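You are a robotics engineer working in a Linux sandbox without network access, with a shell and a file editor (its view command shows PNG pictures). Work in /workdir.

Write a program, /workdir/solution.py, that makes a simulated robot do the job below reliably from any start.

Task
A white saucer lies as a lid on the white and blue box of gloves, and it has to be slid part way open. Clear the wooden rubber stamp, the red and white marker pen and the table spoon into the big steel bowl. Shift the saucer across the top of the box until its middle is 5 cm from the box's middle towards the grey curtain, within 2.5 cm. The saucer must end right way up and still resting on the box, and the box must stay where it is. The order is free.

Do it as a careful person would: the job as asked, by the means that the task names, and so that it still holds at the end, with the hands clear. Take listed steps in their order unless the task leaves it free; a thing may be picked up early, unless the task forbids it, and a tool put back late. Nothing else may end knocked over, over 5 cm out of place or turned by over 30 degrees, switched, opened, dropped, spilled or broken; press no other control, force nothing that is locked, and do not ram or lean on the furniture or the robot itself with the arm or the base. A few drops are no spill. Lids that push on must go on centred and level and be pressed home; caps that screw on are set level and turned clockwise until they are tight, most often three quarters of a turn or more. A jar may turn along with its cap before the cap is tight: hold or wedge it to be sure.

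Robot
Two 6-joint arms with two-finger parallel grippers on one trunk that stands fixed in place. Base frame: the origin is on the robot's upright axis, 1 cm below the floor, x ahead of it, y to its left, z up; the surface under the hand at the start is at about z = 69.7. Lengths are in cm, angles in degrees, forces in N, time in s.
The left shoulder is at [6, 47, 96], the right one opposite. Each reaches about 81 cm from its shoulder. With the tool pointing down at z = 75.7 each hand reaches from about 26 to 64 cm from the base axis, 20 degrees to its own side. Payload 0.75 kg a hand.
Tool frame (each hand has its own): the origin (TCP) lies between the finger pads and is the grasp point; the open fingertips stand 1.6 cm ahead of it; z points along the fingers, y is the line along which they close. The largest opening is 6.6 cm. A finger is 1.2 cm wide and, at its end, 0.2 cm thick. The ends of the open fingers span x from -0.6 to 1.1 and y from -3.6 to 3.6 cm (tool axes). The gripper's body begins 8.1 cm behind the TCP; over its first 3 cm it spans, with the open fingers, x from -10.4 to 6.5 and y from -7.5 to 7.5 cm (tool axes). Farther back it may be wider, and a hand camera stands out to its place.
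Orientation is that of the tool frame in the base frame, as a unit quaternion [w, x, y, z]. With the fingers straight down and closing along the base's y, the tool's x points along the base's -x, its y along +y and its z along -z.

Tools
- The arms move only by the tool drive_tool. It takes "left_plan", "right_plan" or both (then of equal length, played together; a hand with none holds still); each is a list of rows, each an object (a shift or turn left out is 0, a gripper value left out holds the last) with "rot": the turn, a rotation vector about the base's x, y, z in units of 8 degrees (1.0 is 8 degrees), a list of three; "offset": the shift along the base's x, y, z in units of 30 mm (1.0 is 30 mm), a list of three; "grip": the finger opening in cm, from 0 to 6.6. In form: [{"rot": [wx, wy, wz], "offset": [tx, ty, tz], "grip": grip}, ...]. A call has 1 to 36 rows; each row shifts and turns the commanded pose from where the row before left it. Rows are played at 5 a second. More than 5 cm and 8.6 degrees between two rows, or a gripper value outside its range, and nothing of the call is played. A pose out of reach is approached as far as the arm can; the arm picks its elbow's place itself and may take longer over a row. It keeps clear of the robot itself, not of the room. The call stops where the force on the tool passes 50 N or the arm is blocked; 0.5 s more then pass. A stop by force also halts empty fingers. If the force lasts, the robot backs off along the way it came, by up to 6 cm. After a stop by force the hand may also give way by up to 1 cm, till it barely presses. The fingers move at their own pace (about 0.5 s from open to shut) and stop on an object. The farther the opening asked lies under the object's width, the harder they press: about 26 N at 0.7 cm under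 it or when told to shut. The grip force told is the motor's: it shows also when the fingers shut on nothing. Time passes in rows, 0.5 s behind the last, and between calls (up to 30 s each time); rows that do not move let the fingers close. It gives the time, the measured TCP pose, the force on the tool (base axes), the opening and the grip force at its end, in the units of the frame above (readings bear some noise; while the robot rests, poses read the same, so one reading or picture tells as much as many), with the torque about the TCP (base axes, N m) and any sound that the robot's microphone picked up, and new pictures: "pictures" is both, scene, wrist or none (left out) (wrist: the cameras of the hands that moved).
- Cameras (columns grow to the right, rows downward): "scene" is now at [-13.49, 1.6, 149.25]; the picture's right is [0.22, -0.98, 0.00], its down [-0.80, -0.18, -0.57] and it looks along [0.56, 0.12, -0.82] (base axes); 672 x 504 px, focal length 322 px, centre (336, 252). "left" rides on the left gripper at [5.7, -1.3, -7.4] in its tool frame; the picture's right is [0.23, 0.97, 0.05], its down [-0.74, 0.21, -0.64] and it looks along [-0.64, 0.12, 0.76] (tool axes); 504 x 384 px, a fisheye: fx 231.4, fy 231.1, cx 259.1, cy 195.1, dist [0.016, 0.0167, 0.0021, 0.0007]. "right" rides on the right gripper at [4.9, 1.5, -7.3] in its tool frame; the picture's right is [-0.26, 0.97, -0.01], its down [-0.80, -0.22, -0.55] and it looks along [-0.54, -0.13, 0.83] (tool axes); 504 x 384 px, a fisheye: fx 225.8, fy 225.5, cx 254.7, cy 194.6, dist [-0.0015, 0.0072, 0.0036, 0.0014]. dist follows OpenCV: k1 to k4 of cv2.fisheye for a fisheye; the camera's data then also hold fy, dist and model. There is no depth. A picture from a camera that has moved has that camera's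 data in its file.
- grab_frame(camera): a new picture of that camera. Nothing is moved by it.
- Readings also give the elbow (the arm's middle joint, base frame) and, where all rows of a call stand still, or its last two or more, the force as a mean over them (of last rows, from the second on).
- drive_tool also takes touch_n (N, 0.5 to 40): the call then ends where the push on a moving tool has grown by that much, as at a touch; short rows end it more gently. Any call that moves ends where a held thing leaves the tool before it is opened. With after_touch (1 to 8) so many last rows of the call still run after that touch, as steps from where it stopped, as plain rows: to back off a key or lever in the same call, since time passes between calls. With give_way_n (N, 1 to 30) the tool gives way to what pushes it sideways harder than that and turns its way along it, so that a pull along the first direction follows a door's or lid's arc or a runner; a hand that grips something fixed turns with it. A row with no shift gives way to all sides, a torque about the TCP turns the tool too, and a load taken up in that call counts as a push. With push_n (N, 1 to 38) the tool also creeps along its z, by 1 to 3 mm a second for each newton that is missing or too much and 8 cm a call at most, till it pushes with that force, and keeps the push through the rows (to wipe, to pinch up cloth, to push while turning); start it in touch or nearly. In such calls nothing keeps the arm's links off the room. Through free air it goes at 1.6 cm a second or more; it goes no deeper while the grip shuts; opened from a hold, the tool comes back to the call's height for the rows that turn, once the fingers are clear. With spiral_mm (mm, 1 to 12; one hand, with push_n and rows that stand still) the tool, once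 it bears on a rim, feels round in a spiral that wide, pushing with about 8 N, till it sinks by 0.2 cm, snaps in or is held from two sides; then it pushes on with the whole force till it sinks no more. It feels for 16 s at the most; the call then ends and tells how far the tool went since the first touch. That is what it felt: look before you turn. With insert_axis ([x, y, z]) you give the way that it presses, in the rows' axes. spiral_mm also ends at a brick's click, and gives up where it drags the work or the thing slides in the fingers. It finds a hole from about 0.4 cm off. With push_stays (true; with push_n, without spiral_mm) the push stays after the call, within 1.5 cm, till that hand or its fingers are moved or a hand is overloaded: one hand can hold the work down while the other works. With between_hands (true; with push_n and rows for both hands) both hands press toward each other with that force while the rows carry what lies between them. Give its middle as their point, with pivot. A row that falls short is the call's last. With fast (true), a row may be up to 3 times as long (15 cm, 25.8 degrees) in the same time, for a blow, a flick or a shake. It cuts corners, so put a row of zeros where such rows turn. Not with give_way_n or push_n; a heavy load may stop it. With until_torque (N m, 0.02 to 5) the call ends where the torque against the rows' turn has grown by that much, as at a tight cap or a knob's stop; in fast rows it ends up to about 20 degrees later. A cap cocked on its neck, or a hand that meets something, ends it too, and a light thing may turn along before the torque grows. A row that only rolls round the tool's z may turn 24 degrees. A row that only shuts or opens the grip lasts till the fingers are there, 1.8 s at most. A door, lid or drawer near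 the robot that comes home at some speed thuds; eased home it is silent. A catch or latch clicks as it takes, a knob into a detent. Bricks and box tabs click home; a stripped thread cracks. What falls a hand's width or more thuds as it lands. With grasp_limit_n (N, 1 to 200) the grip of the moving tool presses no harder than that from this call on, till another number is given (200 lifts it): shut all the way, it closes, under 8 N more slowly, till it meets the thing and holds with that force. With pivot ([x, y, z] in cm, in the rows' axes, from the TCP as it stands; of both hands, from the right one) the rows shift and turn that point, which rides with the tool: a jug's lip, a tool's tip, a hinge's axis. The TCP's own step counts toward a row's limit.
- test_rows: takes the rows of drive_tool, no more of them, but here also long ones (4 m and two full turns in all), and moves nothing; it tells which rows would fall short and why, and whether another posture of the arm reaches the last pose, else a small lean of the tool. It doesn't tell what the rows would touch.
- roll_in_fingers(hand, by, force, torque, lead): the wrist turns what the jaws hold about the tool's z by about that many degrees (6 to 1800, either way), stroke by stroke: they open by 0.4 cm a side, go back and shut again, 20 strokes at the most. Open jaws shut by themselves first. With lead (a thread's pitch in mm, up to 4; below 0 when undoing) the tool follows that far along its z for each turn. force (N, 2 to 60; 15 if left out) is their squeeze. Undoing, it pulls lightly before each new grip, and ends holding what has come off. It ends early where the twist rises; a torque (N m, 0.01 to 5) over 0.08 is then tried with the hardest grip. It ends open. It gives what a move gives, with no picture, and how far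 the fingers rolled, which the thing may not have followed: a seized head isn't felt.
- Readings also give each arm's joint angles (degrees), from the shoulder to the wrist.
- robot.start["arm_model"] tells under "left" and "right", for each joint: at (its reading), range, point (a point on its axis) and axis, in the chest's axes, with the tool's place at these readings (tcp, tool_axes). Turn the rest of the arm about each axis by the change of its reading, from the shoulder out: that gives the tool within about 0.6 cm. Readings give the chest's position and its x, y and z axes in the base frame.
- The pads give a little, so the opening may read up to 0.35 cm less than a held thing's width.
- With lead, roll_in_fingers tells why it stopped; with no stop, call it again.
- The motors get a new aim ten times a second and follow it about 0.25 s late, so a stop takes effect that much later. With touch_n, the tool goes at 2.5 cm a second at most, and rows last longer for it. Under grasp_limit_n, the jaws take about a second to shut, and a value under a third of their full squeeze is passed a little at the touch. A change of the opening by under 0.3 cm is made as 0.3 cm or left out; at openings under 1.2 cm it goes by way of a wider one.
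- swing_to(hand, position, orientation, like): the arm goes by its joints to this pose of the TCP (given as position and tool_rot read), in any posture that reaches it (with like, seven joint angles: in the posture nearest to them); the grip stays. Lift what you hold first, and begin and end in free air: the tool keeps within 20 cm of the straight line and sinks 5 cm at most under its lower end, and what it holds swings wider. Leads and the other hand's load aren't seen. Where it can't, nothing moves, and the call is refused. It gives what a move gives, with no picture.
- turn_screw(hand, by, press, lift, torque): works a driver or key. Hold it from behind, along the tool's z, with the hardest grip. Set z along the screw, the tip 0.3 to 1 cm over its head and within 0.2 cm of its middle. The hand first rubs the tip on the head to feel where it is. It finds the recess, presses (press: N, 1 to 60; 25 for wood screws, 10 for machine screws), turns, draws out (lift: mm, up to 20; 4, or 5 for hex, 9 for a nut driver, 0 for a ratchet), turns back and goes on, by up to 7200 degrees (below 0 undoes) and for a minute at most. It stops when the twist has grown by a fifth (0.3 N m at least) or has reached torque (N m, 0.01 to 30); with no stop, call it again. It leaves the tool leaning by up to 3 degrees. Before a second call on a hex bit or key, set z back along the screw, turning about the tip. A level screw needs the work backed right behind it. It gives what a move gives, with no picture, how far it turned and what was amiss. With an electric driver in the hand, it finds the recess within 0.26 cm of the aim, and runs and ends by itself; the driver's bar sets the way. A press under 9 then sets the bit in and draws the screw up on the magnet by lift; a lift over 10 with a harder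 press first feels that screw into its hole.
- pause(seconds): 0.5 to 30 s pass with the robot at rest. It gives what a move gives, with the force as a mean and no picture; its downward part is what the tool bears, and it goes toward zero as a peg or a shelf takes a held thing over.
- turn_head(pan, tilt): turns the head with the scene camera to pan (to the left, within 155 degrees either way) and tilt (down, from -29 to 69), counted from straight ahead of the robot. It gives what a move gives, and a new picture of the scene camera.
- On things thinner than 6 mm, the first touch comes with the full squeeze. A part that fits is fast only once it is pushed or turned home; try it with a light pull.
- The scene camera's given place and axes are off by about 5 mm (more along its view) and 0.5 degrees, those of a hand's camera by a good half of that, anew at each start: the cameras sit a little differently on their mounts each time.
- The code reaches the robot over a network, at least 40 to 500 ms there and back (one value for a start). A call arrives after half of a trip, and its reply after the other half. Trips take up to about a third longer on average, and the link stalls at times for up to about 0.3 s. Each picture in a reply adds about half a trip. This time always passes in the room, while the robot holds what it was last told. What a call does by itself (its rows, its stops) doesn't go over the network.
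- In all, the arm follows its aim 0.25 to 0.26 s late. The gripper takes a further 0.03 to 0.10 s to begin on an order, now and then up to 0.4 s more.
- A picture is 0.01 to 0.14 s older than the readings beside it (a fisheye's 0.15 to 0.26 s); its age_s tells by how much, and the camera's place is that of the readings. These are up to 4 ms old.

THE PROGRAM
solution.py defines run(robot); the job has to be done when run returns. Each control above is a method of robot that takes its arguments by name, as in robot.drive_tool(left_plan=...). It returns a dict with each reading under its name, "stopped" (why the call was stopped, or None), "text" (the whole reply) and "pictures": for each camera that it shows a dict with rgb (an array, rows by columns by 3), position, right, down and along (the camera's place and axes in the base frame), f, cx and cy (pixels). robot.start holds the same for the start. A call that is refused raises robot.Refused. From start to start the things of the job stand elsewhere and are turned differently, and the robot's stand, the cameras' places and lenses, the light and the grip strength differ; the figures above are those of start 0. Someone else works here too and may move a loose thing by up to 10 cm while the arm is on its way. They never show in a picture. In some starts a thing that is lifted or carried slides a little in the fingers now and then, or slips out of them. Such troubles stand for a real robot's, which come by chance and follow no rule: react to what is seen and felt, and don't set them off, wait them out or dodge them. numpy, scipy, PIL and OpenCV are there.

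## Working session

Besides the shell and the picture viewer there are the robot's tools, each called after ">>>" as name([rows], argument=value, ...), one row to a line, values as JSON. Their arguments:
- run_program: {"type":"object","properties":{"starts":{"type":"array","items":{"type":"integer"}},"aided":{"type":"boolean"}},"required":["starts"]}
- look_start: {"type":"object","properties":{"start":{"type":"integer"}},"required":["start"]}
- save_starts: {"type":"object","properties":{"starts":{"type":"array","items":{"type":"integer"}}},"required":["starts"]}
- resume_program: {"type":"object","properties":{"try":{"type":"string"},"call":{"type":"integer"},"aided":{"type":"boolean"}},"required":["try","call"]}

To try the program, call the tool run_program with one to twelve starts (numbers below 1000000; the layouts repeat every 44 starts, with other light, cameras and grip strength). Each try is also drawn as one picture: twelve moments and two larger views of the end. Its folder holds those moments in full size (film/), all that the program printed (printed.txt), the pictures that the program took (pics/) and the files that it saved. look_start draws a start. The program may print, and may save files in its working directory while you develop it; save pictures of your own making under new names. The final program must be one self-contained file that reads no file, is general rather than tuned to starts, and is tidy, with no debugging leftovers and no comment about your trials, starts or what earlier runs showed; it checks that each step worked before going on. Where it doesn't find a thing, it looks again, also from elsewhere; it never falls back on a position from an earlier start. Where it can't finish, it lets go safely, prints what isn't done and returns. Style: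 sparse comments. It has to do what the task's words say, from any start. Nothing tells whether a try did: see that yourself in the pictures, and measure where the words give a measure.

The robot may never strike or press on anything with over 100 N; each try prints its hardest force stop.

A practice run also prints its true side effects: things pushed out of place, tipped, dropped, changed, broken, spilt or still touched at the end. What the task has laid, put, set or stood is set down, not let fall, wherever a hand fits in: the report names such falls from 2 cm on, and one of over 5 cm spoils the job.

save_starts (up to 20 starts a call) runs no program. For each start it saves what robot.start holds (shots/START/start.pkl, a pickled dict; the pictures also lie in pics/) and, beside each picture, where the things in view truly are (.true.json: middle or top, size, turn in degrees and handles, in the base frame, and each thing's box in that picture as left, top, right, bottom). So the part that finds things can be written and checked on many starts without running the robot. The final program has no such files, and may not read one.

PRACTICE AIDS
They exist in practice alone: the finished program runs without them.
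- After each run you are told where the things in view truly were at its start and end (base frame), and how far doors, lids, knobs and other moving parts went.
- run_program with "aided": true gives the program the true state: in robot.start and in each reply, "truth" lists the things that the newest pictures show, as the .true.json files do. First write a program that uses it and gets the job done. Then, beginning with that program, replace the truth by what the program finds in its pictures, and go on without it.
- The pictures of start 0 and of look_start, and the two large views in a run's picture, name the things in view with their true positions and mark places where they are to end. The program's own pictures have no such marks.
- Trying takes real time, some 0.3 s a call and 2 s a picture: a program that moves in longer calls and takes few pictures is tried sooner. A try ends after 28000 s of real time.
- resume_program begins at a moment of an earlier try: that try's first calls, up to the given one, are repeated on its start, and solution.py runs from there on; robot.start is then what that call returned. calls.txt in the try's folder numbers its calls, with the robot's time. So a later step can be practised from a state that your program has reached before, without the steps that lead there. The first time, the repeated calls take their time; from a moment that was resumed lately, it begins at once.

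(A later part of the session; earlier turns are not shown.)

```bash
cd /workdir/dev; sed -n 1,450p p3_job.py
```

```text
# ---------------------------------------------------------------- the job

@dataclass
class Handling:
    width: float  # where it is held
    opening: float  # added to the width on the way in
    along: tuple  # least, best and greatest place for the fingers along its axis
    balls: np.ndarray  # its body as rows of (x, y, z, radius)


def balls(xs, z, radius, y=0.0):
    return np.stack(np.broadcast_arrays(np.asarray(xs, float), y, z, radius), -1)


HANDLING = {
    'marker': Handling(1.7, 1.2, (-4.3, 0, 4.3), balls(np.linspace(-5.8, 5.8, 9), 0.85, 0.85)),
    'spoon': Handling(0.7, 1.5, (-2.8, -2, 1.5),
                      np.r_[balls([-8.7, -6, -3, 0, 3, 8.6], [0.3, 0.4, 0.8, 1.2, 1.4, 0.9], 0.3),
                            balls([6], 0.9, 0.9), balls([6, 6], 1.0, 0.3, [-1.5, 1.5])]),
    'stamp': Handling(2.9, 3.0, (0, 0, 0),
                      np.r_[balls([0, 0], [KNOB_H, 3.4], [KNOB_R, 0.9]),
                            balls([-2.1, 0, 2.1], 0.9, 0.9, 0.6), balls([-2.1, 0, 2.1], 0.9, 0.9, -0.6)]),
    'fallen stamp': Handling(1.6, 3.2, (0, 0, 0),
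                             np.r_[balls([2.25, -0.3], 1.45, [KNOB_R, 0.9]),
                                   balls([-2.5] * 3, 1.4, 1.4, [-1.6, 0, 1.6])]),
}
FORMS = {'stamp': ('stamp', 'fallen stamp'), 'marker': ('marker',), 'spoon': ('spoon',)}

# The gripper behind its fingers: their roots, the rail, the hand camera, its bracket and the wrist.
BODY = np.array([(x, y, -4.6) for x in (-2, 3.2) for y in (-3, 3)]
                + [(x, y, z) for x in (-2.2, 2.2) for y in (-7.5, -5, 5, 7.5) for z in (-7.3, -10.5)]
                + [(6.5, y, z) for y in (-2, 2) for z in (-6.6, -9)]
                + [(x, y, z) for x in (-5, -8, -11) for y in (-2.5, 2.5) for z in (-9.5, -14)]
                + [(x, y, z) for x, y in oval(3.2, 6) for z in (-14, -18, -22)])
# The same parts as blocks, by their undersides: middle x, half length, half width, z.
BLOCKS = np.array([(0.6, 2.6, 3, -4.6), (0, 2.2, 7.5, -7.3), (3, 3.5, 2, -6.6), (-5.5, 5.5, 2.5, -9.5)])
TRUNK = np.array([18.5, 60.0, 82.5])  # its upper front corner
SLIDE = 5.0
SURE, CLEAR, CERTAIN = 0.55, 0.65, 0.75  # how well a model matches
POOR, HOPELESS = 28, 55  # the costs from which a move is avoided, and not tried at all
RELEASE_GAP = 1.6


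def optimum(cost, low, high, count=2400):
    """Minimise a cost that takes many candidates at once, by ever narrower sampling."""
    random = np.random.default_rng(0)
    low, high = np.array(low, float), np.array(high, float)
    trials = random.uniform(low, high, (count, len(low)))
    for spread in (0.1, 0.06, 0.04, 0.02, 0.01):
        kept = trials[np.argsort(cost(trials))[:count // 60]]
        moved = random.normal(np.repeat(kept, 15, 0), spread * (high - low))
        trials = np.r_[kept, np.clip(moved, low, high)]
    costs = cost(trials)
    return trials[costs.argmin()], costs.min()


def lack(value, wanted):
    return np.maximum(wanted - value, 0) ** 2


def corner_distance(*outside):
    outside = np.stack(np.broadcast_arrays(*outside), -1)
    return norm(outside.clip(0)) + outside.max(-1).clip(None, 0)


def posed(xy, z, yaw, lean_along, lean_across):
    """Poses whose lean is given along and across their own heading."""
    along, across = heading(yaw), heading(yaw + 90)
    return np.stack(np.broadcast_arrays(*xy.T, z, yaw, *(lean_along * along + lean_across * across)), -1)


class Job:
    def __init__(self, robot):
        self.robot, self.reply = robot, robot.start
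        self.left, self.right = Hand(self, 'left'), Hand(self, 'right')
        self.table, self.scale = FLOOR + TABLE_H, 1.0
        # The table's own axes: from where the box first stood, x runs along it to the curtain.
        self.origin, self.facing, self.table_edge = None, 0.0, -40.0
        self.bad_spots = []  # where no free table was met
        self.scene_shift = np.zeros(3)
        self.seen = {}  # a loose thing that has gone out of sight stays here, with a match of zero
        self.released = {}  # what was let go in the bowl, as balls around the bowl's axis
        self.doubted = None  # a thing let go from fingers that may have been empty
        self.reluctance = {}  # grows with each try of a hand at a thing
        self.looked_at, self.upset = None, False
        self.saucer_place, self.pushes = None, 0

    def best_hand(self, cost, low, high):
        plans = [(hand, *optimum(lambda c: cost(hand, c), low, high)) for hand in (self.right, self.left)]
        return min(plans, key=lambda plan: plan[2])

    def nearest_hand(self, xy):
        return self.left if xy[1] > 0 else self.right

    @property
    def placer(self):
        return self.nearest_hand(self.seen['bowl'].xy)

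    # ------------------------------------------------------------ where things are

    @property
    def box_top(self):
        return self.table + BOX[2] * self.scale

    def scene(self):
        view = View(self.robot.grab_frame(camera='scene')['pictures']['scene'], self.scene_shift)
        for hand in (self.left, self.right):
            upper_arm = np.array([hand.shoulder, hand.reading('elbow')])
            if ((upper_arm - view.position) @ view.axes[:, 2] > 20).all():
                view.hide(skin(upper_arm, [4, 8]))
        return view

    def look_at(self, hand, xy, z, distance):
        lean = hand.within_reach(posed(xy, z + 10, 0, 0, 0))[4:]
        over = backed(np.r_[xy, z, 0.45 * bearing(xy - hand.shoulder[:2]), lean], distance)
        self.approach(hand, over, over)
        return hand.view()

    def from_table(self, xy):
        return self.origin + turned(xy, self.facing)

    def in_area(self, xy, low, high):
        local = turned(xy - self.origin, -self.facing)
        return ((local > low) & (local < high)).all(-1)

    def table_room(self, xy):
        """How far places lie inside the table's near edge and clear of the trunk."""
        trunk = np.maximum(xy[..., 0] - TRUNK[0], np.abs(xy[..., 1]) - TRUNK[1])
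        edge = (xy - self.origin) @ heading(self.facing) - self.table_edge
        return np.min([trunk, edge, *(norm(xy - spot) - 4 for spot in self.bad_spots)], 0)

    def workable(self, xy, reach):
        near = norm(np.abs(xy) - self.left.shoulder[:2]) < reach
        return near & (np.abs(xy) > TRUNK[:2]).any(-1) & self.in_area(xy, (self.table_edge - 2, -28), (24, 46))

    def on_box(self, xy, margin=0.0):
        box = self.seen['box']
        return (np.abs(turned(xy - box.xy, -box.yaw)) < BOX[:2] * self.scale / 2 + margin).all(-1)

    def near(self, name, xy, radius):
        return norm(xy - self.seen[name].xy) < radius * self.scale

    def in_bowl(self, thing):
        return self.near('bowl', thing.xy, 7.5) and thing.z > self.table

    def update(self, view, name, reach, turn=0):
        found = view.find(self.seen[name], self.scale, reach, turn)
        if found.match >= SURE:
            self.seen[name] = found
        note('update', found)
        return found.match >= SURE

    def find_bowl(self, view, centre, reach, allowed=None):
        """Its apparent size gives the workplace's scale, and with it a first guess of the table's height."""
        self.scale = 1.02
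        for reach, step, spread in ((reach, 0.4, span(0.17, 0.012)), (3, 0.1, span(0.04, 0.002))):
            scales = self.scale + spread
            bowls = view.scan('bowl', centre, reach, step, [(FLOOR + TABLE_H * s, s, 0) for s in scales], allowed)
            centre = best_of(bowls).xy
            self.scale = np.average(scales, weights=[lack(best_of(bowls).score - b.score, 0.06) for b in bowls])
        self.table = FLOOR + TABLE_H * self.scale
        return centre

    def find_fixtures(self, view, bowl_xy):
        bowl = view.find(Sighting('bowl', bowl_xy, self.table), self.scale, 8)
        guess = Sighting('box', bowl.xy, self.table, bearing(bowl.xy - view.position[:2]))
        box = view.find(guess, self.scale, 40, 80, lambda xy: np.abs(norm(xy - bowl.xy) - 28) < 13)
        self.origin, self.facing = box.xy, box.yaw
        self.seen = {'bowl': bowl, 'box': box,
                     'saucer': view.find(Sighting('saucer', box.xy, self.box_top), self.scale, 8),
                     'tub': view.find(Sighting('tub', self.from_table([10, -24]), self.table, bearing(view.axes[:, 2])),
                                      self.scale, 24, 0, lambda xy: self.in_area(xy, (-12, -38), (32, -12)))}
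        note('survey', self.scale, self.table, *self.seen.values())
        return min(box.match + 0.1, self.seen['saucer'].match, bowl.match) >= SURE

    def find_table_edge(self, view):
        """It shows as a dark band parallel to the box's end, unless the trunk hides it."""
        along = np.arange(-7, -40, -0.25)
        xy = self.from_table(np.stack(np.meshgrid(along, np.arange(-30, 46), indexing='ij'), -1))
        light = view.brightness(np.insert(xy, 2, self.table, -1))
        over_trunk = xy + (view.position[:2] - xy) * (TRUNK[2] - self.table) / (view.position[2] - self.table)
        light[(np.abs(over_trunk) < TRUNK[:2] + 1.5).all(-1)] = np.nan
        steps = [np.nanmedian(row) if np.isfinite(row).sum() > 15 else 0 for row in light[:-6] - light[6:]]
        self.table_edge = max([self.table_edge, *along[4:-2][np.array(steps) > max(0.2, 0.6 * max(steps))]])
        note('edge', max(steps), self.table_edge)

    def face(self, pan):
        for hand in (self.left, self.right):
            hand.make_way(pan)
        self.reply = self.robot.turn_head(pan=float(pan), tilt=55)
        return self.scene()

    def first_look(self):
        """Look about for the bowl, until one is found that has the box and the saucer beside it."""
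        tried = [np.zeros(2)]
        for pan in self.robot.start['head pan, tilt'][0] + np.array([0, -20, 20, -50, 50]):
            centre = np.array([52, 63 * np.tan(np.radians(np.clip(pan, -50, 50)))])
            bowl_xy = self.find_bowl(self.face(pan), centre, (28, 48), lambda xy: norm(xy[..., None, :] - tried).min(-1) > 12)
            view = self.face(bearing(bowl_xy - [-13, 12]))
            if self.find_fixtures(view, self.find_bowl(view, bowl_xy, 16)):
                return view
            tried.append(bowl_xy)
        raise Trouble('the bowl, the box and the saucer are not all in view')

    def feel_table(self):
        def pose(c):
            return posed(self.from_table(c[..., :2]), self.table, self.facing + c[..., 2], 0, 0)

        def cost(hand, c):
            poses = pose(c)
            return (self.awkwardness(hand, poses) + 0.2 * lack(self.finger_room(poses, 0), 7)
                    + lack(self.table_room(poses[:, :2]), 5.5) + 0.1 * norm(c[:, :2]))

        hand, spot, _ = self.best_hand(cost, (-26, -20, -60), (6, 28, 60))
        goal = pose(spot)
        hand.grip(1.3)
        self.bad_spots.append(goal[:2])
        self.travel(hand, goal + 3 * UP)
        felt, height = hand.lower(goal - 4 * UP), hand.tip[2]
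        note('table', hand.side, spot, height - self.table)
        hand.nudge(5 * UP[:3])
        hand.grip(OPEN)
        if not felt or height - self.table > 2.4:
            raise Trouble('the table was not felt where it should be')
        self.bad_spots.pop()
        return height

    def survey(self):
        """Measure the workplace, and line the head camera up with a hand's."""
        view = self.first_look()
        self.find_table_edge(view)
        self.find_things(view)
        felt = self.feel_table()
        self.scale *= np.sqrt((view.position[2] - felt) / (view.position[2] - self.table))
        self.table = felt
        self.find_fixtures(view, self.seen['bowl'].xy)
        self.find_things(view)
        saucer = self.seen['saucer']
        close = self.look_at(self.nearest_hand(saucer.xy), saucer.xy, saucer.z, 14).find(saucer, self.scale, 6)
        note('shift', close, close.xy - saucer.xy)
        if close.match >= SURE:
            trust = 0.6 + 0.2 * ramp(norm(saucer.xy - view.position[:2]), 70, 100)
            self.scene_shift[:2] = trust * (close.xy - saucer.xy)
        return True

    def search(self, view, name, centre, reach):
        """The best sighting of a loose thing on any surface that could bear it and that the camera can see."""
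        def sight_line(xy, height):
            return xy + (view.position[:2] - xy) * height * self.scale / (view.position[2] - self.table)

        def on_saucer(xy):
            return self.near('saucer', xy, 4)

        def on_table(xy):
            hidden = [self.near('bowl', sight_line(xy, h), r) for r, h in zip(BOWL_R, BOWL_H)]
            hidden += [self.near('tub', sight_line(xy, h), TUB_FOOT_R) for h in (0, TUB_H / 2, TUB_H)]
            hidden += [self.on_box(xy), self.on_box(sight_line(xy, BOX[2] - 1))]
            return self.workable(xy, 76) & ~np.any(hidden, 0)

        surfaces = [(self.table, on_table), (self.box_top, lambda xy: self.on_box(xy, 1) & ~on_saucer(xy)),
                    (self.box_top + (0.6 if name == 'stamp' else 1.3) * self.scale, on_saucer)]
        if name != 'spoon':
            surfaces.append((self.table + (0.4 if name == 'stamp' else 2.4), lambda xy: self.near('bowl', xy, 6)))
        grid = centre + np.stack(np.meshgrid(*(span(r, 0.5) for r in np.broadcast_to(reach, 2))), -1)
        found = []
        for z, allowed in surfaces:
            area = grid[allowed(grid)]
            for form in FORMS[name] if len(area) else ():
                guess = Sighting(form, (area.min(0) + area.max(0)) / 2, z)
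                turn = 90 if form == 'stamp' else 180
                found.append(view.find(guess, self.scale, np.ptp(area, axis=0) / 2, turn, allowed))
        note('search', *found)
        found = [f for f in found if min(f.score, f.match) >= SURE + 0.04 * (name == 'spoon')]
        return best_of(found) if found else None

    def look_around(self):
        self.park()
        if self.looked_at is self.reply:
            return
        self.looked_at, view = self.reply, self.scene()
        self.update(view, 'bowl', 14)
        self.update(view, 'box', 12, 20)
        self.update(view, 'saucer', 12)
        self.find_things(view)

    def find_things(self, view):
        for name in FORMS:
            found = self.search(view, name, self.origin, 50)
            if found:
                self.seen[name] = found
            elif name in self.released:
                self.seen.pop(name, None)
            elif name in self.seen:
                self.seen[name] = replace(self.seen[name], match=0)

    def locate(self, name, enough):
        """Unless the head camera has seen a thing well enough, look all over the table with the hands' cameras."""
        spots = self.from_table([(-4, 0), (-16, 4), (-16, -16), (0, -16), (16, -4), (-16, 26), (0, 16), (0, 34), (16, 18)])
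        if name in self.seen:
            spots = np.r_[[self.seen[name].xy], spots]
        for xy in spots[self.workable(spots, 72)]:
            known = self.seen.get(name)
            if known and known.match > enough:
                break
            found = self.search(self.look_at(self.nearest_hand(xy), xy, self.table, 24), name, xy, 16)
            if found and not (known and known.match > found.match):
                self.seen[name] = found

    # ------------------------------------------------------------ keeping clear

    def distance(self, points, skip=(), inside=False):
        """From points, outside or inside the bowl, to the nearest obstacle other than the table."""
        xy, s = points[..., :2], self.scale
        z = points[..., 2] - self.table
        far = [corner_distance(*np.moveaxis(np.abs(points) - TRUNK, -1, 0))]
        for name, thing in self.seen.items():
            if name in skip:
                continue
            r = norm(xy - thing.xy)
            if name == 'box':
                side = np.abs(turned(xy - thing.xy, -thing.yaw)) - BOX[:2] * s / 2
                far.append(corner_distance(side[..., 0], side[..., 1], z - BOX[2] * s))
            elif name == 'saucer':
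                far.append(corner_distance(r - SAUCER_R * s, np.abs(z - (BOX[2] + SAUCER_H - 0.5) * s) - 0.5))
            elif name == 'tub':
                wall = r - np.interp(z / s, [0, TUB_H], [TUB_FOOT_R, TUB_R]) * s
                far.append(corner_distance(wall, z - TUB_H * s) - 1.5)
            elif name == 'bowl':
                wall = 0.8 * (r - np.interp(z / s, BOWL_H, BOWL_R) * s)
                far.append(corner_distance(np.where(inside, -wall, wall), z - BOWL_H[-1] * s))
            else:
                body = HANDLING[thing.model].balls * s
                far += [norm(points - centre) - radius for centre, radius in zip(thing.points(body), body[:, 3])]
        for name in self.released.keys() - self.seen.keys():
            far += [norm(points - [*self.seen['bowl'].xy, 0] - ball[:3]) - ball[3] for ball in self.released[name]]
        return np.min(far, 0)

    def rim_room(self, poses):
        rim = self.seen['bowl'].points(np.insert(oval(BOWL_R[-1], 36), 2, BOWL_H[-1], 1) * self.scale)
        x, y, z = np.moveaxis((rim - poses[:, None, :3]) @ tool_axes(poses) + TIP, -1, 0)[..., None]
        middle, length, width, underside = BLOCKS.T
        return corner_distance(np.abs(x - middle) - length, np.abs(y) - width, z - underside).min((1, 2))

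    def crowding(self, hand, poses):
        """A cost for how near the gripper's body and the forearm come to anything, and the wrist to its limits."""
        body = placed(poses, BODY)
        wall = np.interp((poses[:, 2:3] - self.table) / self.scale, BOWL_H, BOWL_R)
        inside = self.near('bowl', poses[:, None, :2], np.maximum(wall, 9))
        far = self.distance(body, inside=inside & self.near('bowl', body[..., :2], BOWL_R[-1]))
        far = np.minimum(far, body[..., 2] - self.table)
        if inside.any():
            far = np.where(inside, np.minimum(far, self.rim_room(poses)[:, None]), far)
        joints = hand.joints(poses)
        elbow, wrist, _ = hand.links(joints)
        far = np.minimum(far.min(-1), self.distance(np.linspace(wrist, elbow, 9)).min(0) - 3)
        roll = np.abs([joints[:, 5], hand.roll(poses)]).max(0)
        limits = lack(joints[:, 4], 20) + lack(-joints[:, 4], -115) + 0.5 * lack(-roll, -155)
        return 0.25 * lack(far, 3.7) + lack(far, 2.3) + 8 * lack(far, 1.6) + 0.1 * limits

    def awkwardness(self, hand, poses):
        """Crowding, and the lack of reach to spare for feeling the way down."""
        return self.crowding(hand, poses) + 3.5 * lack(-np.maximum(*hand.overreach(poses - 1.3 * UP)), 0.9)

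    def finger_room(self, poses, opening, skip=()):
        return self.distance(placed(poses, np.concatenate([finger(opening, 1), finger(opening, -1)], -2)), skip).min(-1)

    def load_room(self, hand, poses, skip=()):
        return (self.distance(placed(poses, hand.load[:, :3]), skip) - hand.load[:, 3]).min(-1)

    def descent_room(self, hand, poses, skip=()):
        """For the load on its way down, and for the fingers on their way down and up again."""
        rooms = [self.load_room(hand, poses + rise * UP, skip) for rise in (0, 3, 6.5)]
        opening = 2 * hand.load[:, 3].max() + RELEASE_GAP
        rooms += [self.finger_room(poses + rise * UP, opening, skip) for rise in (0, 5)]
        return np.min(rooms, 0)

    def travel(self, hand, goal):
        """Go up, across and down to a pose, no higher than the obstacles demand."""
        if goal is not hand.rest:
            self.park(self.left if hand is self.right else self.right)
        here, goal = hand.pose, hand.unwound(goal)
        routes = []
        for z in min(here[2], goal[2]) + np.arange(0, 36, 2.5):
            start, end = (pose + UP * max(z - pose[2], 0) for pose in (here, goal))
            for via in (None, (30, -10), (30, 5), (40, -3)):
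                middle = [] if via is None else [np.r_[via, (start[2:] + end[2:]) / 2]]
                routes.append([start, *middle, end, goal])

        def cost(route):
            poses = hand.path(route, 2.0)
            room = self.finger_room(poses, hand.opening)
            if hand.held_width:
                room = np.minimum(room, self.load_room(hand, poses))
            aside = np.abs((poses[:, :2] - self.from_table([0, 8])) @ heading(self.facing + 90))
            low = lack(poses[:, 2] - self.table, 22 * ramp(aside, 15, 30))
            return (self.crowding(hand, poses) + lack(room, 3.5) + 0.02 * low + 0.15).sum()

        hand.follow(*min(routes, key=cost))

    def park(self, *hands):
        for hand in hands or (self.left, self.right):
            if not hand.at_rest:
                self.travel(hand, hand.rest)

    def headroom(self, hand, poses):
        return sum(self.crowding(hand, hand.within_reach(poses + rise * UP)) for rise in (5, 10))

    def approach(self, hand, pose, target):
        """Travel to about a pose, to where there is room to go on to a target."""
        def cost(shifts):
            poses = pose + np.pad(shifts, ((0, 0), (0, 3)))
            onward = sum(self.crowding(hand, hand.within_reach(poses + k * (target - poses))) for k in (0, 0.4))
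            return onward + self.headroom(hand, poses) + 0.1 * norm(shifts) ** 2

        shift, _ = optimum(cost, (-5, -5, -2), (5, 5, 2), 400)
        note('approach', shift)
        self.travel(hand, pose + np.r_[shift, 0, 0, 0])

    # ------------------------------------------------------------ picking up

    # A choice is (along, turn, lean_along, lean_across, skew). Where room is short, a rod that lies
    # on the table is taken askew, and the closing fingers turn it.

    def grasp_opening(self, thing, choice):
        how = HANDLING[thing.model]
        cos, sin = heading(choice[..., 4])
        return np.minimum((how.width * self.scale + how.opening + 1.7 * np.abs(sin)) / cos, OPEN)

    def grasp_pose(self, thing, choice):
        along, turn, lean_along, lean_across, skew = np.moveaxis(choice, -1, 0)
        xy = thing.xy + np.multiply.outer(along * self.scale, heading(thing.yaw))
        if thing.model == 'stamp':
            return backed(posed(xy, thing.z + KNOB_H * self.scale, thing.yaw + turn, lean_along, lean_across), -1.7)
        lower_corner = (self.grasp_opening(thing, choice) / 2 * np.abs(heading(lean_across)[1])
                        + 0.6 * np.abs(heading(lean_along)[1]))
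        return posed(xy, thing.z + lower_corner, thing.yaw + 180 * np.round(turn / 180) + skew, lean_along, lean_across)

    def gripped(self, thing, choice):
        """A thing's balls as they lie once the fingers have closed."""
        x, y, z, radius = (HANDLING[thing.model].balls * self.scale).T
        along = choice[..., :1] * self.scale
        (cos, sin), axis = heading(thing.yaw + choice[..., 4:]), heading(thing.yaw)
        return np.stack(np.broadcast_arrays(thing.xy[0] + along * axis[0] + (x - along) * cos - y * sin,
                                            thing.xy[1] + along * axis[1] + (x - along) * sin + y * cos,
                                            thing.z + z, radius), -1)

    def grasp_cost(self, hand, name, thing, choices):
        along, turn, lean_along, lean_across, skew = choices.T
```

```bash
cd /workdir/dev; sed -n 450,900p p3_job.py
```

```text
        along, turn, lean_along, lean_across, skew = choices.T
        poses, body = self.grasp_pose(thing, choices), self.gripped(thing, choices)
        skip = [name] + [n for n, top in (('box', self.table + 3), ('saucer', self.box_top + 0.2)) if thing.z > top]
        room = self.finger_room(poses, self.grasp_opening(thing, choices), skip)
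        turning_room = (self.distance(body[..., :3], skip) - body[..., 3]).min(-1)
        return (self.awkwardness(hand, poses) + 0.3 * self.headroom(hand, poses)
                + 6 * lack(room, 0.8) + 0.08 * (along - HANDLING[thing.model].along[1]) ** 2
                + (lean_along / 14) ** 2 + (lean_across / (12 if thing.model == 'stamp' else 7)) ** 2
                + np.abs(skew) / 12 * (1 + 3 * lack(turning_room, 1)) + (skew / 40) ** 2
                + 0.5 * (thing.model == 'spoon') * (np.abs(turn) > 90) + 0.02 * lack(-np.abs(hand.roll(poses)), -143))

    def model_load(self, hand, thing, choice, pose):
        body, axes = self.gripped(thing, choice), tool_axes(pose)
        hand.load = np.c_[(body[:, :3] - pose[:3]) @ axes + TIP, body[:, 3]]
        hand.load_up = axes[2]

    def grasp_choice(self, hand, name, thing, leans=(-38, 38)):
        least, _, greatest = HANDLING[thing.model].along
        skew = 45 if thing.model != 'stamp' and thing.z < self.table + 1 else 0
        return optimum(lambda c: self.grasp_cost(hand, name, thing, c),
                       (least, -180, leans[0], -30, -skew), (greatest, 180, leans[1], 30, skew))

    def grasp_and_onward(self, hand, name, *leans):
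        """A choice, its cost, and that of putting the load down afterwards."""
        thing = self.seen[name]
        choice, cost = self.grasp_choice(hand, name, thing, *leans)
        if cost > HOPELESS:
            return choice, np.inf, np.inf
        self.model_load(hand, thing, choice, self.grasp_pose(thing, choice))
        if hand is self.placer:
            return choice, cost, self.bowl_spot(hand, name)[1]
        onward = self.table_spot(hand, (name,))[1]
        if name == 'marker' and onward > POOR:
            onward = self.box_spot(hand, choice)[1]
        return choice, cost, onward if onward < HOPELESS else np.inf

    def plan_grasp(self, name):
        """Choose a hand and a grasp; what the hand far from the bowl takes is laid down for the other."""
        plans = []
        for hand in (self.left, self.right):
            ways = [self.grasp_and_onward(hand, name)]
            if hand is self.placer and norm(self.seen['bowl'].xy - hand.shoulder[:2]) > REACH + 2:
                # Only a leaning hand reaches a far bowl, and the grasp may have to share that lean.
                ways += [self.grasp_and_onward(hand, name, (lean, lean)) for lean in (-22, -14, 14, 22, 30, 38)]
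            note('grasps', hand.side[0], np.array([way[1:] for way in ways]).round(1).tolist())
            choice, cost, onward = min(ways, key=lambda way: way[1] + 0.5 * way[2])
            plans.append((cost + (0 if hand is self.placer else 2.2 + 0.5 * onward) + self.reluctance[hand], hand, choice))
        cost, hand, choice = min(plans, key=lambda plan: plan[0])
        note('plan', name, hand.side[0], choice.round(1), cost)
        if cost == np.inf:
            raise NoWay('no hand has room to take it')
        self.reluctance[hand] += 1 if hand is self.placer else 5
        return hand, choice

    def aim(self, hand, name, choice):
        """Bring the open fingers over a thing by the hand's camera; tell whether it still lay as planned."""
        thing = self.seen[name]
        grasp = self.grasp_pose(thing, choice)
        self.approach(hand, backed(grasp, 13), grasp)
        view = hand.view()
        found = view.find(thing, self.scale, 3.5, 20)
        note('far', found)
        if found.match < CLEAR:
            found = self.search(view, name, thing.xy, 13) or found
            if found.match < (SURE - 0.1 if thing.match > CLEAR else SURE):
                raise Trouble('it is no longer there')
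            if found.model != thing.model or norm(found.xy - thing.xy) > 3.5 or abs(wrap(found.yaw - thing.yaw)) > 20:
                self.seen[name] = found
                return None
            found.yaw = thing.yaw + wrap(found.yaw - thing.yaw)
        least = min(SURE, found.match - 0.1)
        hovers = (4.8 if name == 'stamp' else 3.6 + 3.3 * abs(heading(choice[3])[1])) + np.arange(7)
        rooms = [self.finger_room(backed(self.grasp_pose(found, choice), h), OPEN, (name,)) for h in hovers]
        hover = hovers[np.minimum(rooms, 1.2).argmax()]
        for _ in range(4):
            grasp = self.grasp_pose(found, choice)
            hand.settle(backed(grasp, hover), 0.5)
            last, found = found, hand.view().find(found, self.scale, 2.4, 10, stretch=0.075)
            note('near', found, hand.tip, hover)
            if found.match < least:
                raise Trouble('it is no longer there')
            off = np.abs(turned(found.xy - last.xy, -grasp[3]))
            if off[0] < 1.5 and off[1] < 0.8 and abs(found.yaw - last.yaw) < 6:
                break
        return found, hover

    def pick(self, name):
        for _ in range(3):
            hand, choice = self.plan_grasp(name)
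            aimed = self.aim(hand, name, choice)
            if aimed:
                break
        else:
            raise Trouble('it does not stay in one place')
        thing, hover = aimed
        self.seen[name] = thing
        grasp = self.grasp_pose(thing, choice)
        hand.grip(self.grasp_opening(thing, choice))
        hand.settle(backed(grasp, hover - 0.7), 0.25)
        hand.settle(backed(grasp, 1.9))
        if thing.model == 'stamp':
            hand.settle(grasp, 0.25)
        else:
            hand.lower(backed(grasp, -2))
            above = hand.tip[2] - grasp[2]
            note('down', above, hand.tip - grasp[:3], grasp)
            if above > 1.0:
                raise Trouble('the fingers met something on the way down')
            thing = replace(thing, z=thing.z + above)
            if name == 'spoon' and self.on_box(thing.xy):
                hand.unweight()  # fingers that bear on the box drag it as they close
        hand.grip(0)
        note('grip', hand.opening, hand.reading('finger_force'), hand.tip - grasp[:3])
        self.model_load(hand, thing, choice, hand.pose)
        hand.held_width = HANDLING[thing.model].width * self.scale
        hand.check_hold()
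        del self.seen[name]
        self.lift(hand)
        note('lifted', hand.opening)
        if hand.opening < SHUT:
            hand.nudge(10 * UP[:3], pace=1.5)
            if self.scene().find(thing, self.scale, 3, 50).match > CLEAR:
                hand.held_width = None
                raise Trouble('the fingers missed it')
        return hand, choice

    def lift(self, hand):
        """Raise the load, drawing it out from under whatever hangs over it."""
        def cost(shifts):
            aside = hand.pose + np.pad(shifts, ((0, 0), (0, 4)))
            levels = [hand.within_reach(aside + rise * UP) for rise in (5, 8, 11)]
            return 0.1 * norm(shifts) ** 2 + sum(self.crowding(hand, poses) + 3 * lack(self.load_room(hand, poses), 1.5)
                                                 for poses in levels)

        shift, _ = optimum(cost, (-8, -8), (8, 8), 400)
        note('lift', shift)
        hand.nudge(np.r_[shift, 5], pace=1.0)

    # ------------------------------------------------------------ putting down

    def resting(self, hand, poses, floor):
        """The poses at the height at which the load meets a floor, given as a function of xy."""
        points = placed(poses, hand.load[:, :3])
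        rise = floor(points[..., :2]) + hand.load[:, 3] - points[..., 2]
        return poses + UP * rise.max(-1)[..., None]

    def tilting(self, hand, poses):
        """A cost for how far the load leans from the way it lay; a tall one may lean least."""
        up = np.degrees(tool_axes(poses)[:, 2] - hand.load_up)
        tall = np.ptp(hand.load[:, :3] @ hand.load_up) > 4
        return (norm(up) / 3) ** 2 if tall else (up[:, 0] / 15) ** 2 + (up[:, 1] / 14) ** 2

    def let_go(self, hand):
        """Open a little, draw the fingers out, and open them fully above everything low."""
        hand.held_width = None
        gaps = 0.4, 0.8, 1.2, RELEASE_GAP, RELEASE_GAP
        hand.drive([{'grip': float(min(OPEN, hand.opening + gap))} for gap in gaps])
        hand.follow(backed(hand.pose, 6), pace=1.0)
        hand.nudge(UP[:3] * max(0, self.table + BOWL_H[-1] * self.scale + 4 - hand.tip[2]))
        hand.grip(OPEN)

    def table_spot(self, hand, skip=()):
        """A pose, and its cost, that sets the load on free table within reach of the hand near the bowl."""
        def pose(c):
            poses = posed(self.from_table(c[..., :2]), 0, *np.moveaxis(c[..., 2:], -1, 0))
            return self.resting(hand, poses, lambda xy: self.table)

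        def cost(c):
            poses = pose(c)
            retakes = []
            for turn in (0, 180):
                retake = self.placer.within_reach(poses * [1, 1, 1, 1, 0, 0] + [0, 0, 0, turn, 0, 0], 1.0)
                retakes.append(self.awkwardness(self.placer, retake) + (norm(retake[:, 4:]) / 10) ** 2)
            edge = self.table_room(placed(poses, hand.load[:, :3])[..., :2]).min(-1)
            room = np.minimum(self.descent_room(hand, poses, skip), self.finger_room(poses + 3 * UP, OPEN, skip) + 1)
            return (self.awkwardness(hand, poses) + np.min(retakes, 0) + 6 * lack(room, 3) + 0.08 * lack(room, 7)
                    + 4 * lack(edge, 3.5) + 0.03 * lack(edge, 10) + 4 * self.tilting(hand, poses)
                    + 1e-5 * (hand.roll(poses) - hand.roll(hand.pose)) ** 2)

        choice, total = optimum(cost, (max(self.table_edge, -28), -14, -180, -30, -30), (8, 30, 180, 30, 30), 6000)
        return pose(choice), total

    def put_on_table(self, hand):
        goal, _ = self.table_spot(hand)
        note('relay', goal, _, self.descent_room(hand, goal[None])[0])
        try:
            self.travel(hand, goal + 5 * UP)
            hand.settle(goal + 2 * UP, 0.5)
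            if not hand.lower(goal - 4 * UP):
                raise Trouble('the table was not felt where it should be')
        except Trouble:
            if hand.held_width:
                self.bad_spots.append(goal[:2])
            raise
        self.let_go(hand)

    def box_spot(self, hand, choice):
        """A pose, and its cost, that lays the marker across the box's near end for the other hand."""
        box = self.seen['box']
        xy = box.xy - (BOX[0] / 2 - 2.1) * self.scale * heading(box.yaw)
        plans = []
        for side in (-90, 90):
            laid = Sighting('marker', xy, self.box_top, box.yaw + side)
            pose = self.grasp_pose(laid, choice)
            plans.append((pose, self.grasp_cost(hand, 'marker', laid, choice[None])[0]
                          + 200 * lack(self.load_room(hand, pose, ('box', 'saucer', 'marker')), 1.5)))
        pose, cost = min(plans, key=lambda plan: plan[1])
        return pose, cost + self.grasp_choice(self.placer, 'marker', laid)[1]

    def put_on_box(self, hand, choice):
        goal, _ = self.box_spot(hand, choice)
        self.travel(hand, goal + 8 * UP)
        hand.settle(goal + 4 * UP, 0.5)
        saucer = hand.view().find(self.seen['saucer'], self.scale, 3)
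        note('box relay', goal, saucer, self.seen['saucer'])
        if saucer.match < SURE - 0.1:
            raise Trouble('the saucer is no longer there')
        goal[:2] += saucer.xy - self.seen['saucer'].xy
        hand.settle(goal + 2 * UP, 0.2)
        if not hand.lower(goal - 2.5 * UP):
            raise Trouble("the box's top was not felt where it should be")
        self.let_go(hand)

    def bowl_spot(self, hand, name):
        """A pose, and its cost, that sets the load low in the bowl, or as near to that as the arm reaches."""
        bowl = self.seen['bowl']

        def pose(c):
            poses = posed(bowl.xy + c[..., :2], 0, *np.moveaxis(c[..., 2:], -1, 0))
            return self.resting(hand, poses, lambda xy: self.table + self.scale * np.interp(
                (norm(xy - bowl.xy) + 0.3) / self.scale, BOWL_R, BOWL_H))

        def cost(c):
            poses = pose(c)
            fall = hand.shortfall(poses)
            poses[:, 2] += fall
            points = placed(poses, hand.load[:, :3])
            room = self.descent_room(hand, poses, ('bowl', name))
            sinking = points[..., 2].mean(-1) - self.table - (4.4 if name == 'spoon' else 2.3) * self.scale
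            out, across = hand.overreach(poses - 1.3 * UP)
            reach = np.minimum(3.5 * lack(-out, 0.9), 2) + 3.5 * lack(-across, 0.9) + 50 * lack(-hand.arm(poses)[0], -REACH)
            return (self.crowding(hand, poses) + reach + 1.5 * sinking + lack(-sinking, -3) + fall * (1 + fall)
                    + self.tilting(hand, poses) + 3 * lack(room, 1.0) + 0.4 * lack(room, 2.2)
                    + 3 * lack(-norm(points[..., :2] - bowl.xy).max(-1), -BOWL_R[3] * self.scale)
                    + 3 * lack(-norm(c[:, :2]), -8 * self.scale)
                    + 0.3 * (name == 'stamp') * norm(points[..., :2].mean(1) - bowl.xy - [1.3, 0]) ** 2
                    + 1e-5 * (hand.roll(poses) - hand.roll(hand.pose)) ** 2)

        plans = [optimum(cost, (-8, -8, yaw, -38, -30), (8, 8, yaw + 90, 38, 30), 1500) for yaw in range(0, 360, 90)]
        choice, total = min(plans, key=lambda plan: plan[1])
        return pose(choice), total

    def put_in_bowl(self, hand, name):
        rim = self.table + BOWL_H[-1] * self.scale
        for _ in range(3):
            goal, _ = self.bowl_spot(hand, name)
            note('bowl plan', goal[:2] - self.seen['bowl'].xy, goal, _, hand.shortfall(goal))
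            self.travel(hand, backed(np.r_[self.seen['bowl'].xy - 3 * heading(goal[3]), rim, goal[3:]], 11))
            bowl = hand.view().find(self.seen['bowl'], self.scale, 14)
            note('bowl far', bowl)
            if bowl.match < SURE - 0.1:
                bowl = self.scene().find(self.seen['bowl'], self.scale, 14)
                if bowl.match < SURE - 0.1:
                    raise Trouble('the bowl is not in view')
            if norm(bowl.xy - self.seen['bowl'].xy) < 4:
                break
            self.move_bowl(bowl)
        shift = (bowl.xy - self.seen['bowl'].xy) / 2
        creep = 6 if name == 'spoon' else 2.5  # the spoon may have swung down in the fingers
        hand.settle(np.r_[goal[:2] + shift, goal[2] + max(5, creep + 1.5), goal[3:]], 0.7)
        floor = hand.view().find(Sighting('bowl floor', self.seen['bowl'].xy + shift, self.table), self.scale, 1.6)
        note('bowl near', floor)
        if floor.match >= SURE - 0.1:
            shift = floor.xy - self.seen['bowl'].xy
        body = np.c_[placed(goal, hand.load[:, :3]) - [*self.seen['bowl'].xy, 0], hand.load[:, 3]]
        goal[:2] += shift
        end = goal + UP * (-1 if name == 'stamp' else 0.5)
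        hand.settle(goal + UP * max(creep, hand.shortfall(goal) + 1), 0.3)
        hand.lower(end + UP * hand.shortfall(end))
        self.released[name] = body
        self.doubted = name if hand.opening < SHUT else None
        self.let_go(hand)

    def move_bowl(self, bowl):
        for name in FORMS:
            if name in self.seen and self.in_bowl(self.seen[name]):
                self.seen[name] = replace(self.seen[name], xy=self.seen[name].xy + bowl.xy - self.seen['bowl'].xy)
        self.seen['bowl'] = bowl

    def free_hands(self):
        """Set down what is held, and get the hands up and open."""
        for hand in (self.left, self.right):
            if not hand.at_rest:
                drawn = backed(hand.pose, 5)
                hand.follow(drawn, drawn + UP * max(0, self.table + 18 * self.scale - drawn[2]), pace=1.5)
            if hand.held_width:
                self.put_on_table(hand)
            elif hand.opening < OPEN - 0.2:
                hand.grip(OPEN)

    def retire(self):
        self.free_hands()
        self.park()
        return True

    def is_cleared(self, name):
        """What was let go in the bowl may lie hidden there, but must not be seen anywhere else."""
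        self.look_around()
        if name not in self.released:
            self.locate(name, CLEAR)
        elif name == self.doubted:
            self.locate(name, CERTAIN)
            self.doubted = None
        thing = self.seen.get(name)
        if thing and thing.match > CERTAIN and not self.in_bowl(thing):
            self.released.pop(name, None)
        if not (thing and thing.match) and name not in self.released:
            raise Trouble('it is nowhere to be seen')
        return name in self.released or self.in_bowl(thing)

    def persist(self, subject, step, tries):
        """Repeat a step until it reports its aim reached, recovering from mishaps on the way."""
        for _ in range(tries):
            try:
                if self.upset:
                    self.free_hands()
                    self.upset = False
                if step():
                    return True
            except (Trouble, self.robot.Refused) as trouble:
                print(f'{subject}: {trouble}')
                self.upset = True
                if isinstance(trouble, NoWay):
                    break
        return False

    def carry(self, name):
        """Bring a thing one stage nearer to the bowl; tell whether it was there already."""
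        if self.is_cleared(name):
            return True
        hand, choice = self.pick(name)
        if hand is self.placer:
            self.put_in_bowl(hand, name)
        elif name == 'marker' and self.table_spot(hand)[1] > POOR and self.box_spot(hand, choice)[1] < HOPELESS:
            self.put_on_box(hand, choice)
        else:
            self.put_on_table(hand)
        return False

    def clear(self, name):
        self.reluctance = {self.left: 0, self.right: 0}
        return self.persist(name, lambda: self.carry(name), 7)

    # ------------------------------------------------------------ the saucer

    def push_saucer(self, way):
        """Push the rim with both open fingers, which keeps the saucer on its line."""
        saucer, opening, height = self.seen['saucer'], 5.0, 0.7
        ahead = way / norm(way)
        contact = np.sqrt((SAUCER_R * self.scale) ** 2 - (opening / 2 + 0.1) ** 2) + 0.85

        def pose(c, centre, gone):
            turn, lean_along, lean_across = np.moveaxis(c, -1, 0)
            poses = posed(centre + ahead * (gone - contact), self.box_top + SAUCER_H * self.scale,
                          bearing(ahead) + 180 * np.round(turn / 180), lean_along, lean_across)
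            return backed(poses, height - SAUCER_H * self.scale)

        def cost(hand, c):
            start, end = pose(c, saucer.xy, -1.2), pose(c, saucer.xy, norm(way))
            back = -start[:, 4:] @ ahead
            return (self.awkwardness(hand, start) + self.awkwardness(hand, end) + 0.3 * self.headroom(hand, end)
                    + ((back - 8) / 12) ** 2 + (c[:, 2] / 4) ** 2)

        hand, choice, total = self.best_hand(cost, (-180, -35, -15), (180, 35, 15))
        note('push plan', hand.side, choice, total, way)
        if total > HOPELESS:
            raise NoWay('no hand has room to push it')
        self.travel(hand, pose(choice, saucer.xy, -1.2) + 9 * UP)
        hand.settle(pose(choice, saucer.xy, -1.2) + 4 * UP, 0.5)
        close = hand.view().find(saucer, self.scale, 3)
        note('saucer near', close)
        if close.match < SURE - 0.1:
            raise Trouble('the saucer is no longer there')
        hand.grip(opening)
        start = pose(choice, close.xy, -1.2)
        hand.settle(start + 1.5 * UP, 0.3)
        above = 0
        if self.on_box(pose(choice, saucer.xy, -1.2)[:2], -1.0):
            start[2] = self.box_top
            felt, above = hand.lower(start - 2.3 * UP), hand.tip[2] - start[2]
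            if not felt or above > 1.3:
                raise Trouble("the box's top was not felt where it should be")
        hand.settle(pose(choice, close.xy, -1.2) + above * UP, 0.2)
        for gone in np.linspace(-1.2, norm(way), int(norm(way) + 1.2) + 2)[1:]:
            hand.follow(pose(choice, close.xy, gone) + above * UP, pace=0.5)
        hand.nudge(np.r_[-1.5 * ahead, 1.5], pace=0.7)
        hand.nudge(7 * UP[:3])
        hand.grip(OPEN)

    def place_saucer(self):
        """Push the saucer towards its place; tell whether it was there already."""
        self.look_around()
        way = self.saucer_place - self.seen['saucer'].xy
        note('way', way)
        if norm(way) < min(0.8 + 0.25 * self.pushes, 1.8):
            return True
        self.pushes += 1
        self.push_saucer(way)
        return False

    def slide_saucer(self):
        """Its place lies along the box, away from the robot, towards the curtain."""
        if any(self.on_box(self.seen[name].xy, 1) for name in FORMS if name in self.seen and name not in self.released):
            print('saucer: loose things on the box are in its way')
            return False
        if not self.pushes:
            self.saucer_place = self.seen['box'].xy + SLIDE * heading(self.seen['box'].yaw)
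        return self.persist('saucer', self.place_saucer, 5)


def run(robot):
    job = Job(robot)
    undone = ['nothing was cleared', 'the saucer was not slid']
    if job.persist('survey', job.survey, 3):
        # Each round checks the one before, and makes good what it finds amiss.
        for _ in range(3):
            undone = [f'the {name} is not in the bowl' for name in FORMS if not job.clear(name)]
            if not job.slide_saucer():
                undone.append('the saucer is not in its place')
    if not job.persist('parking', job.retire, 3):
        undone.append('the hands are not clear')
    print(f"Not done: {'; '.join(undone)}." if undone else 'Done.')
```

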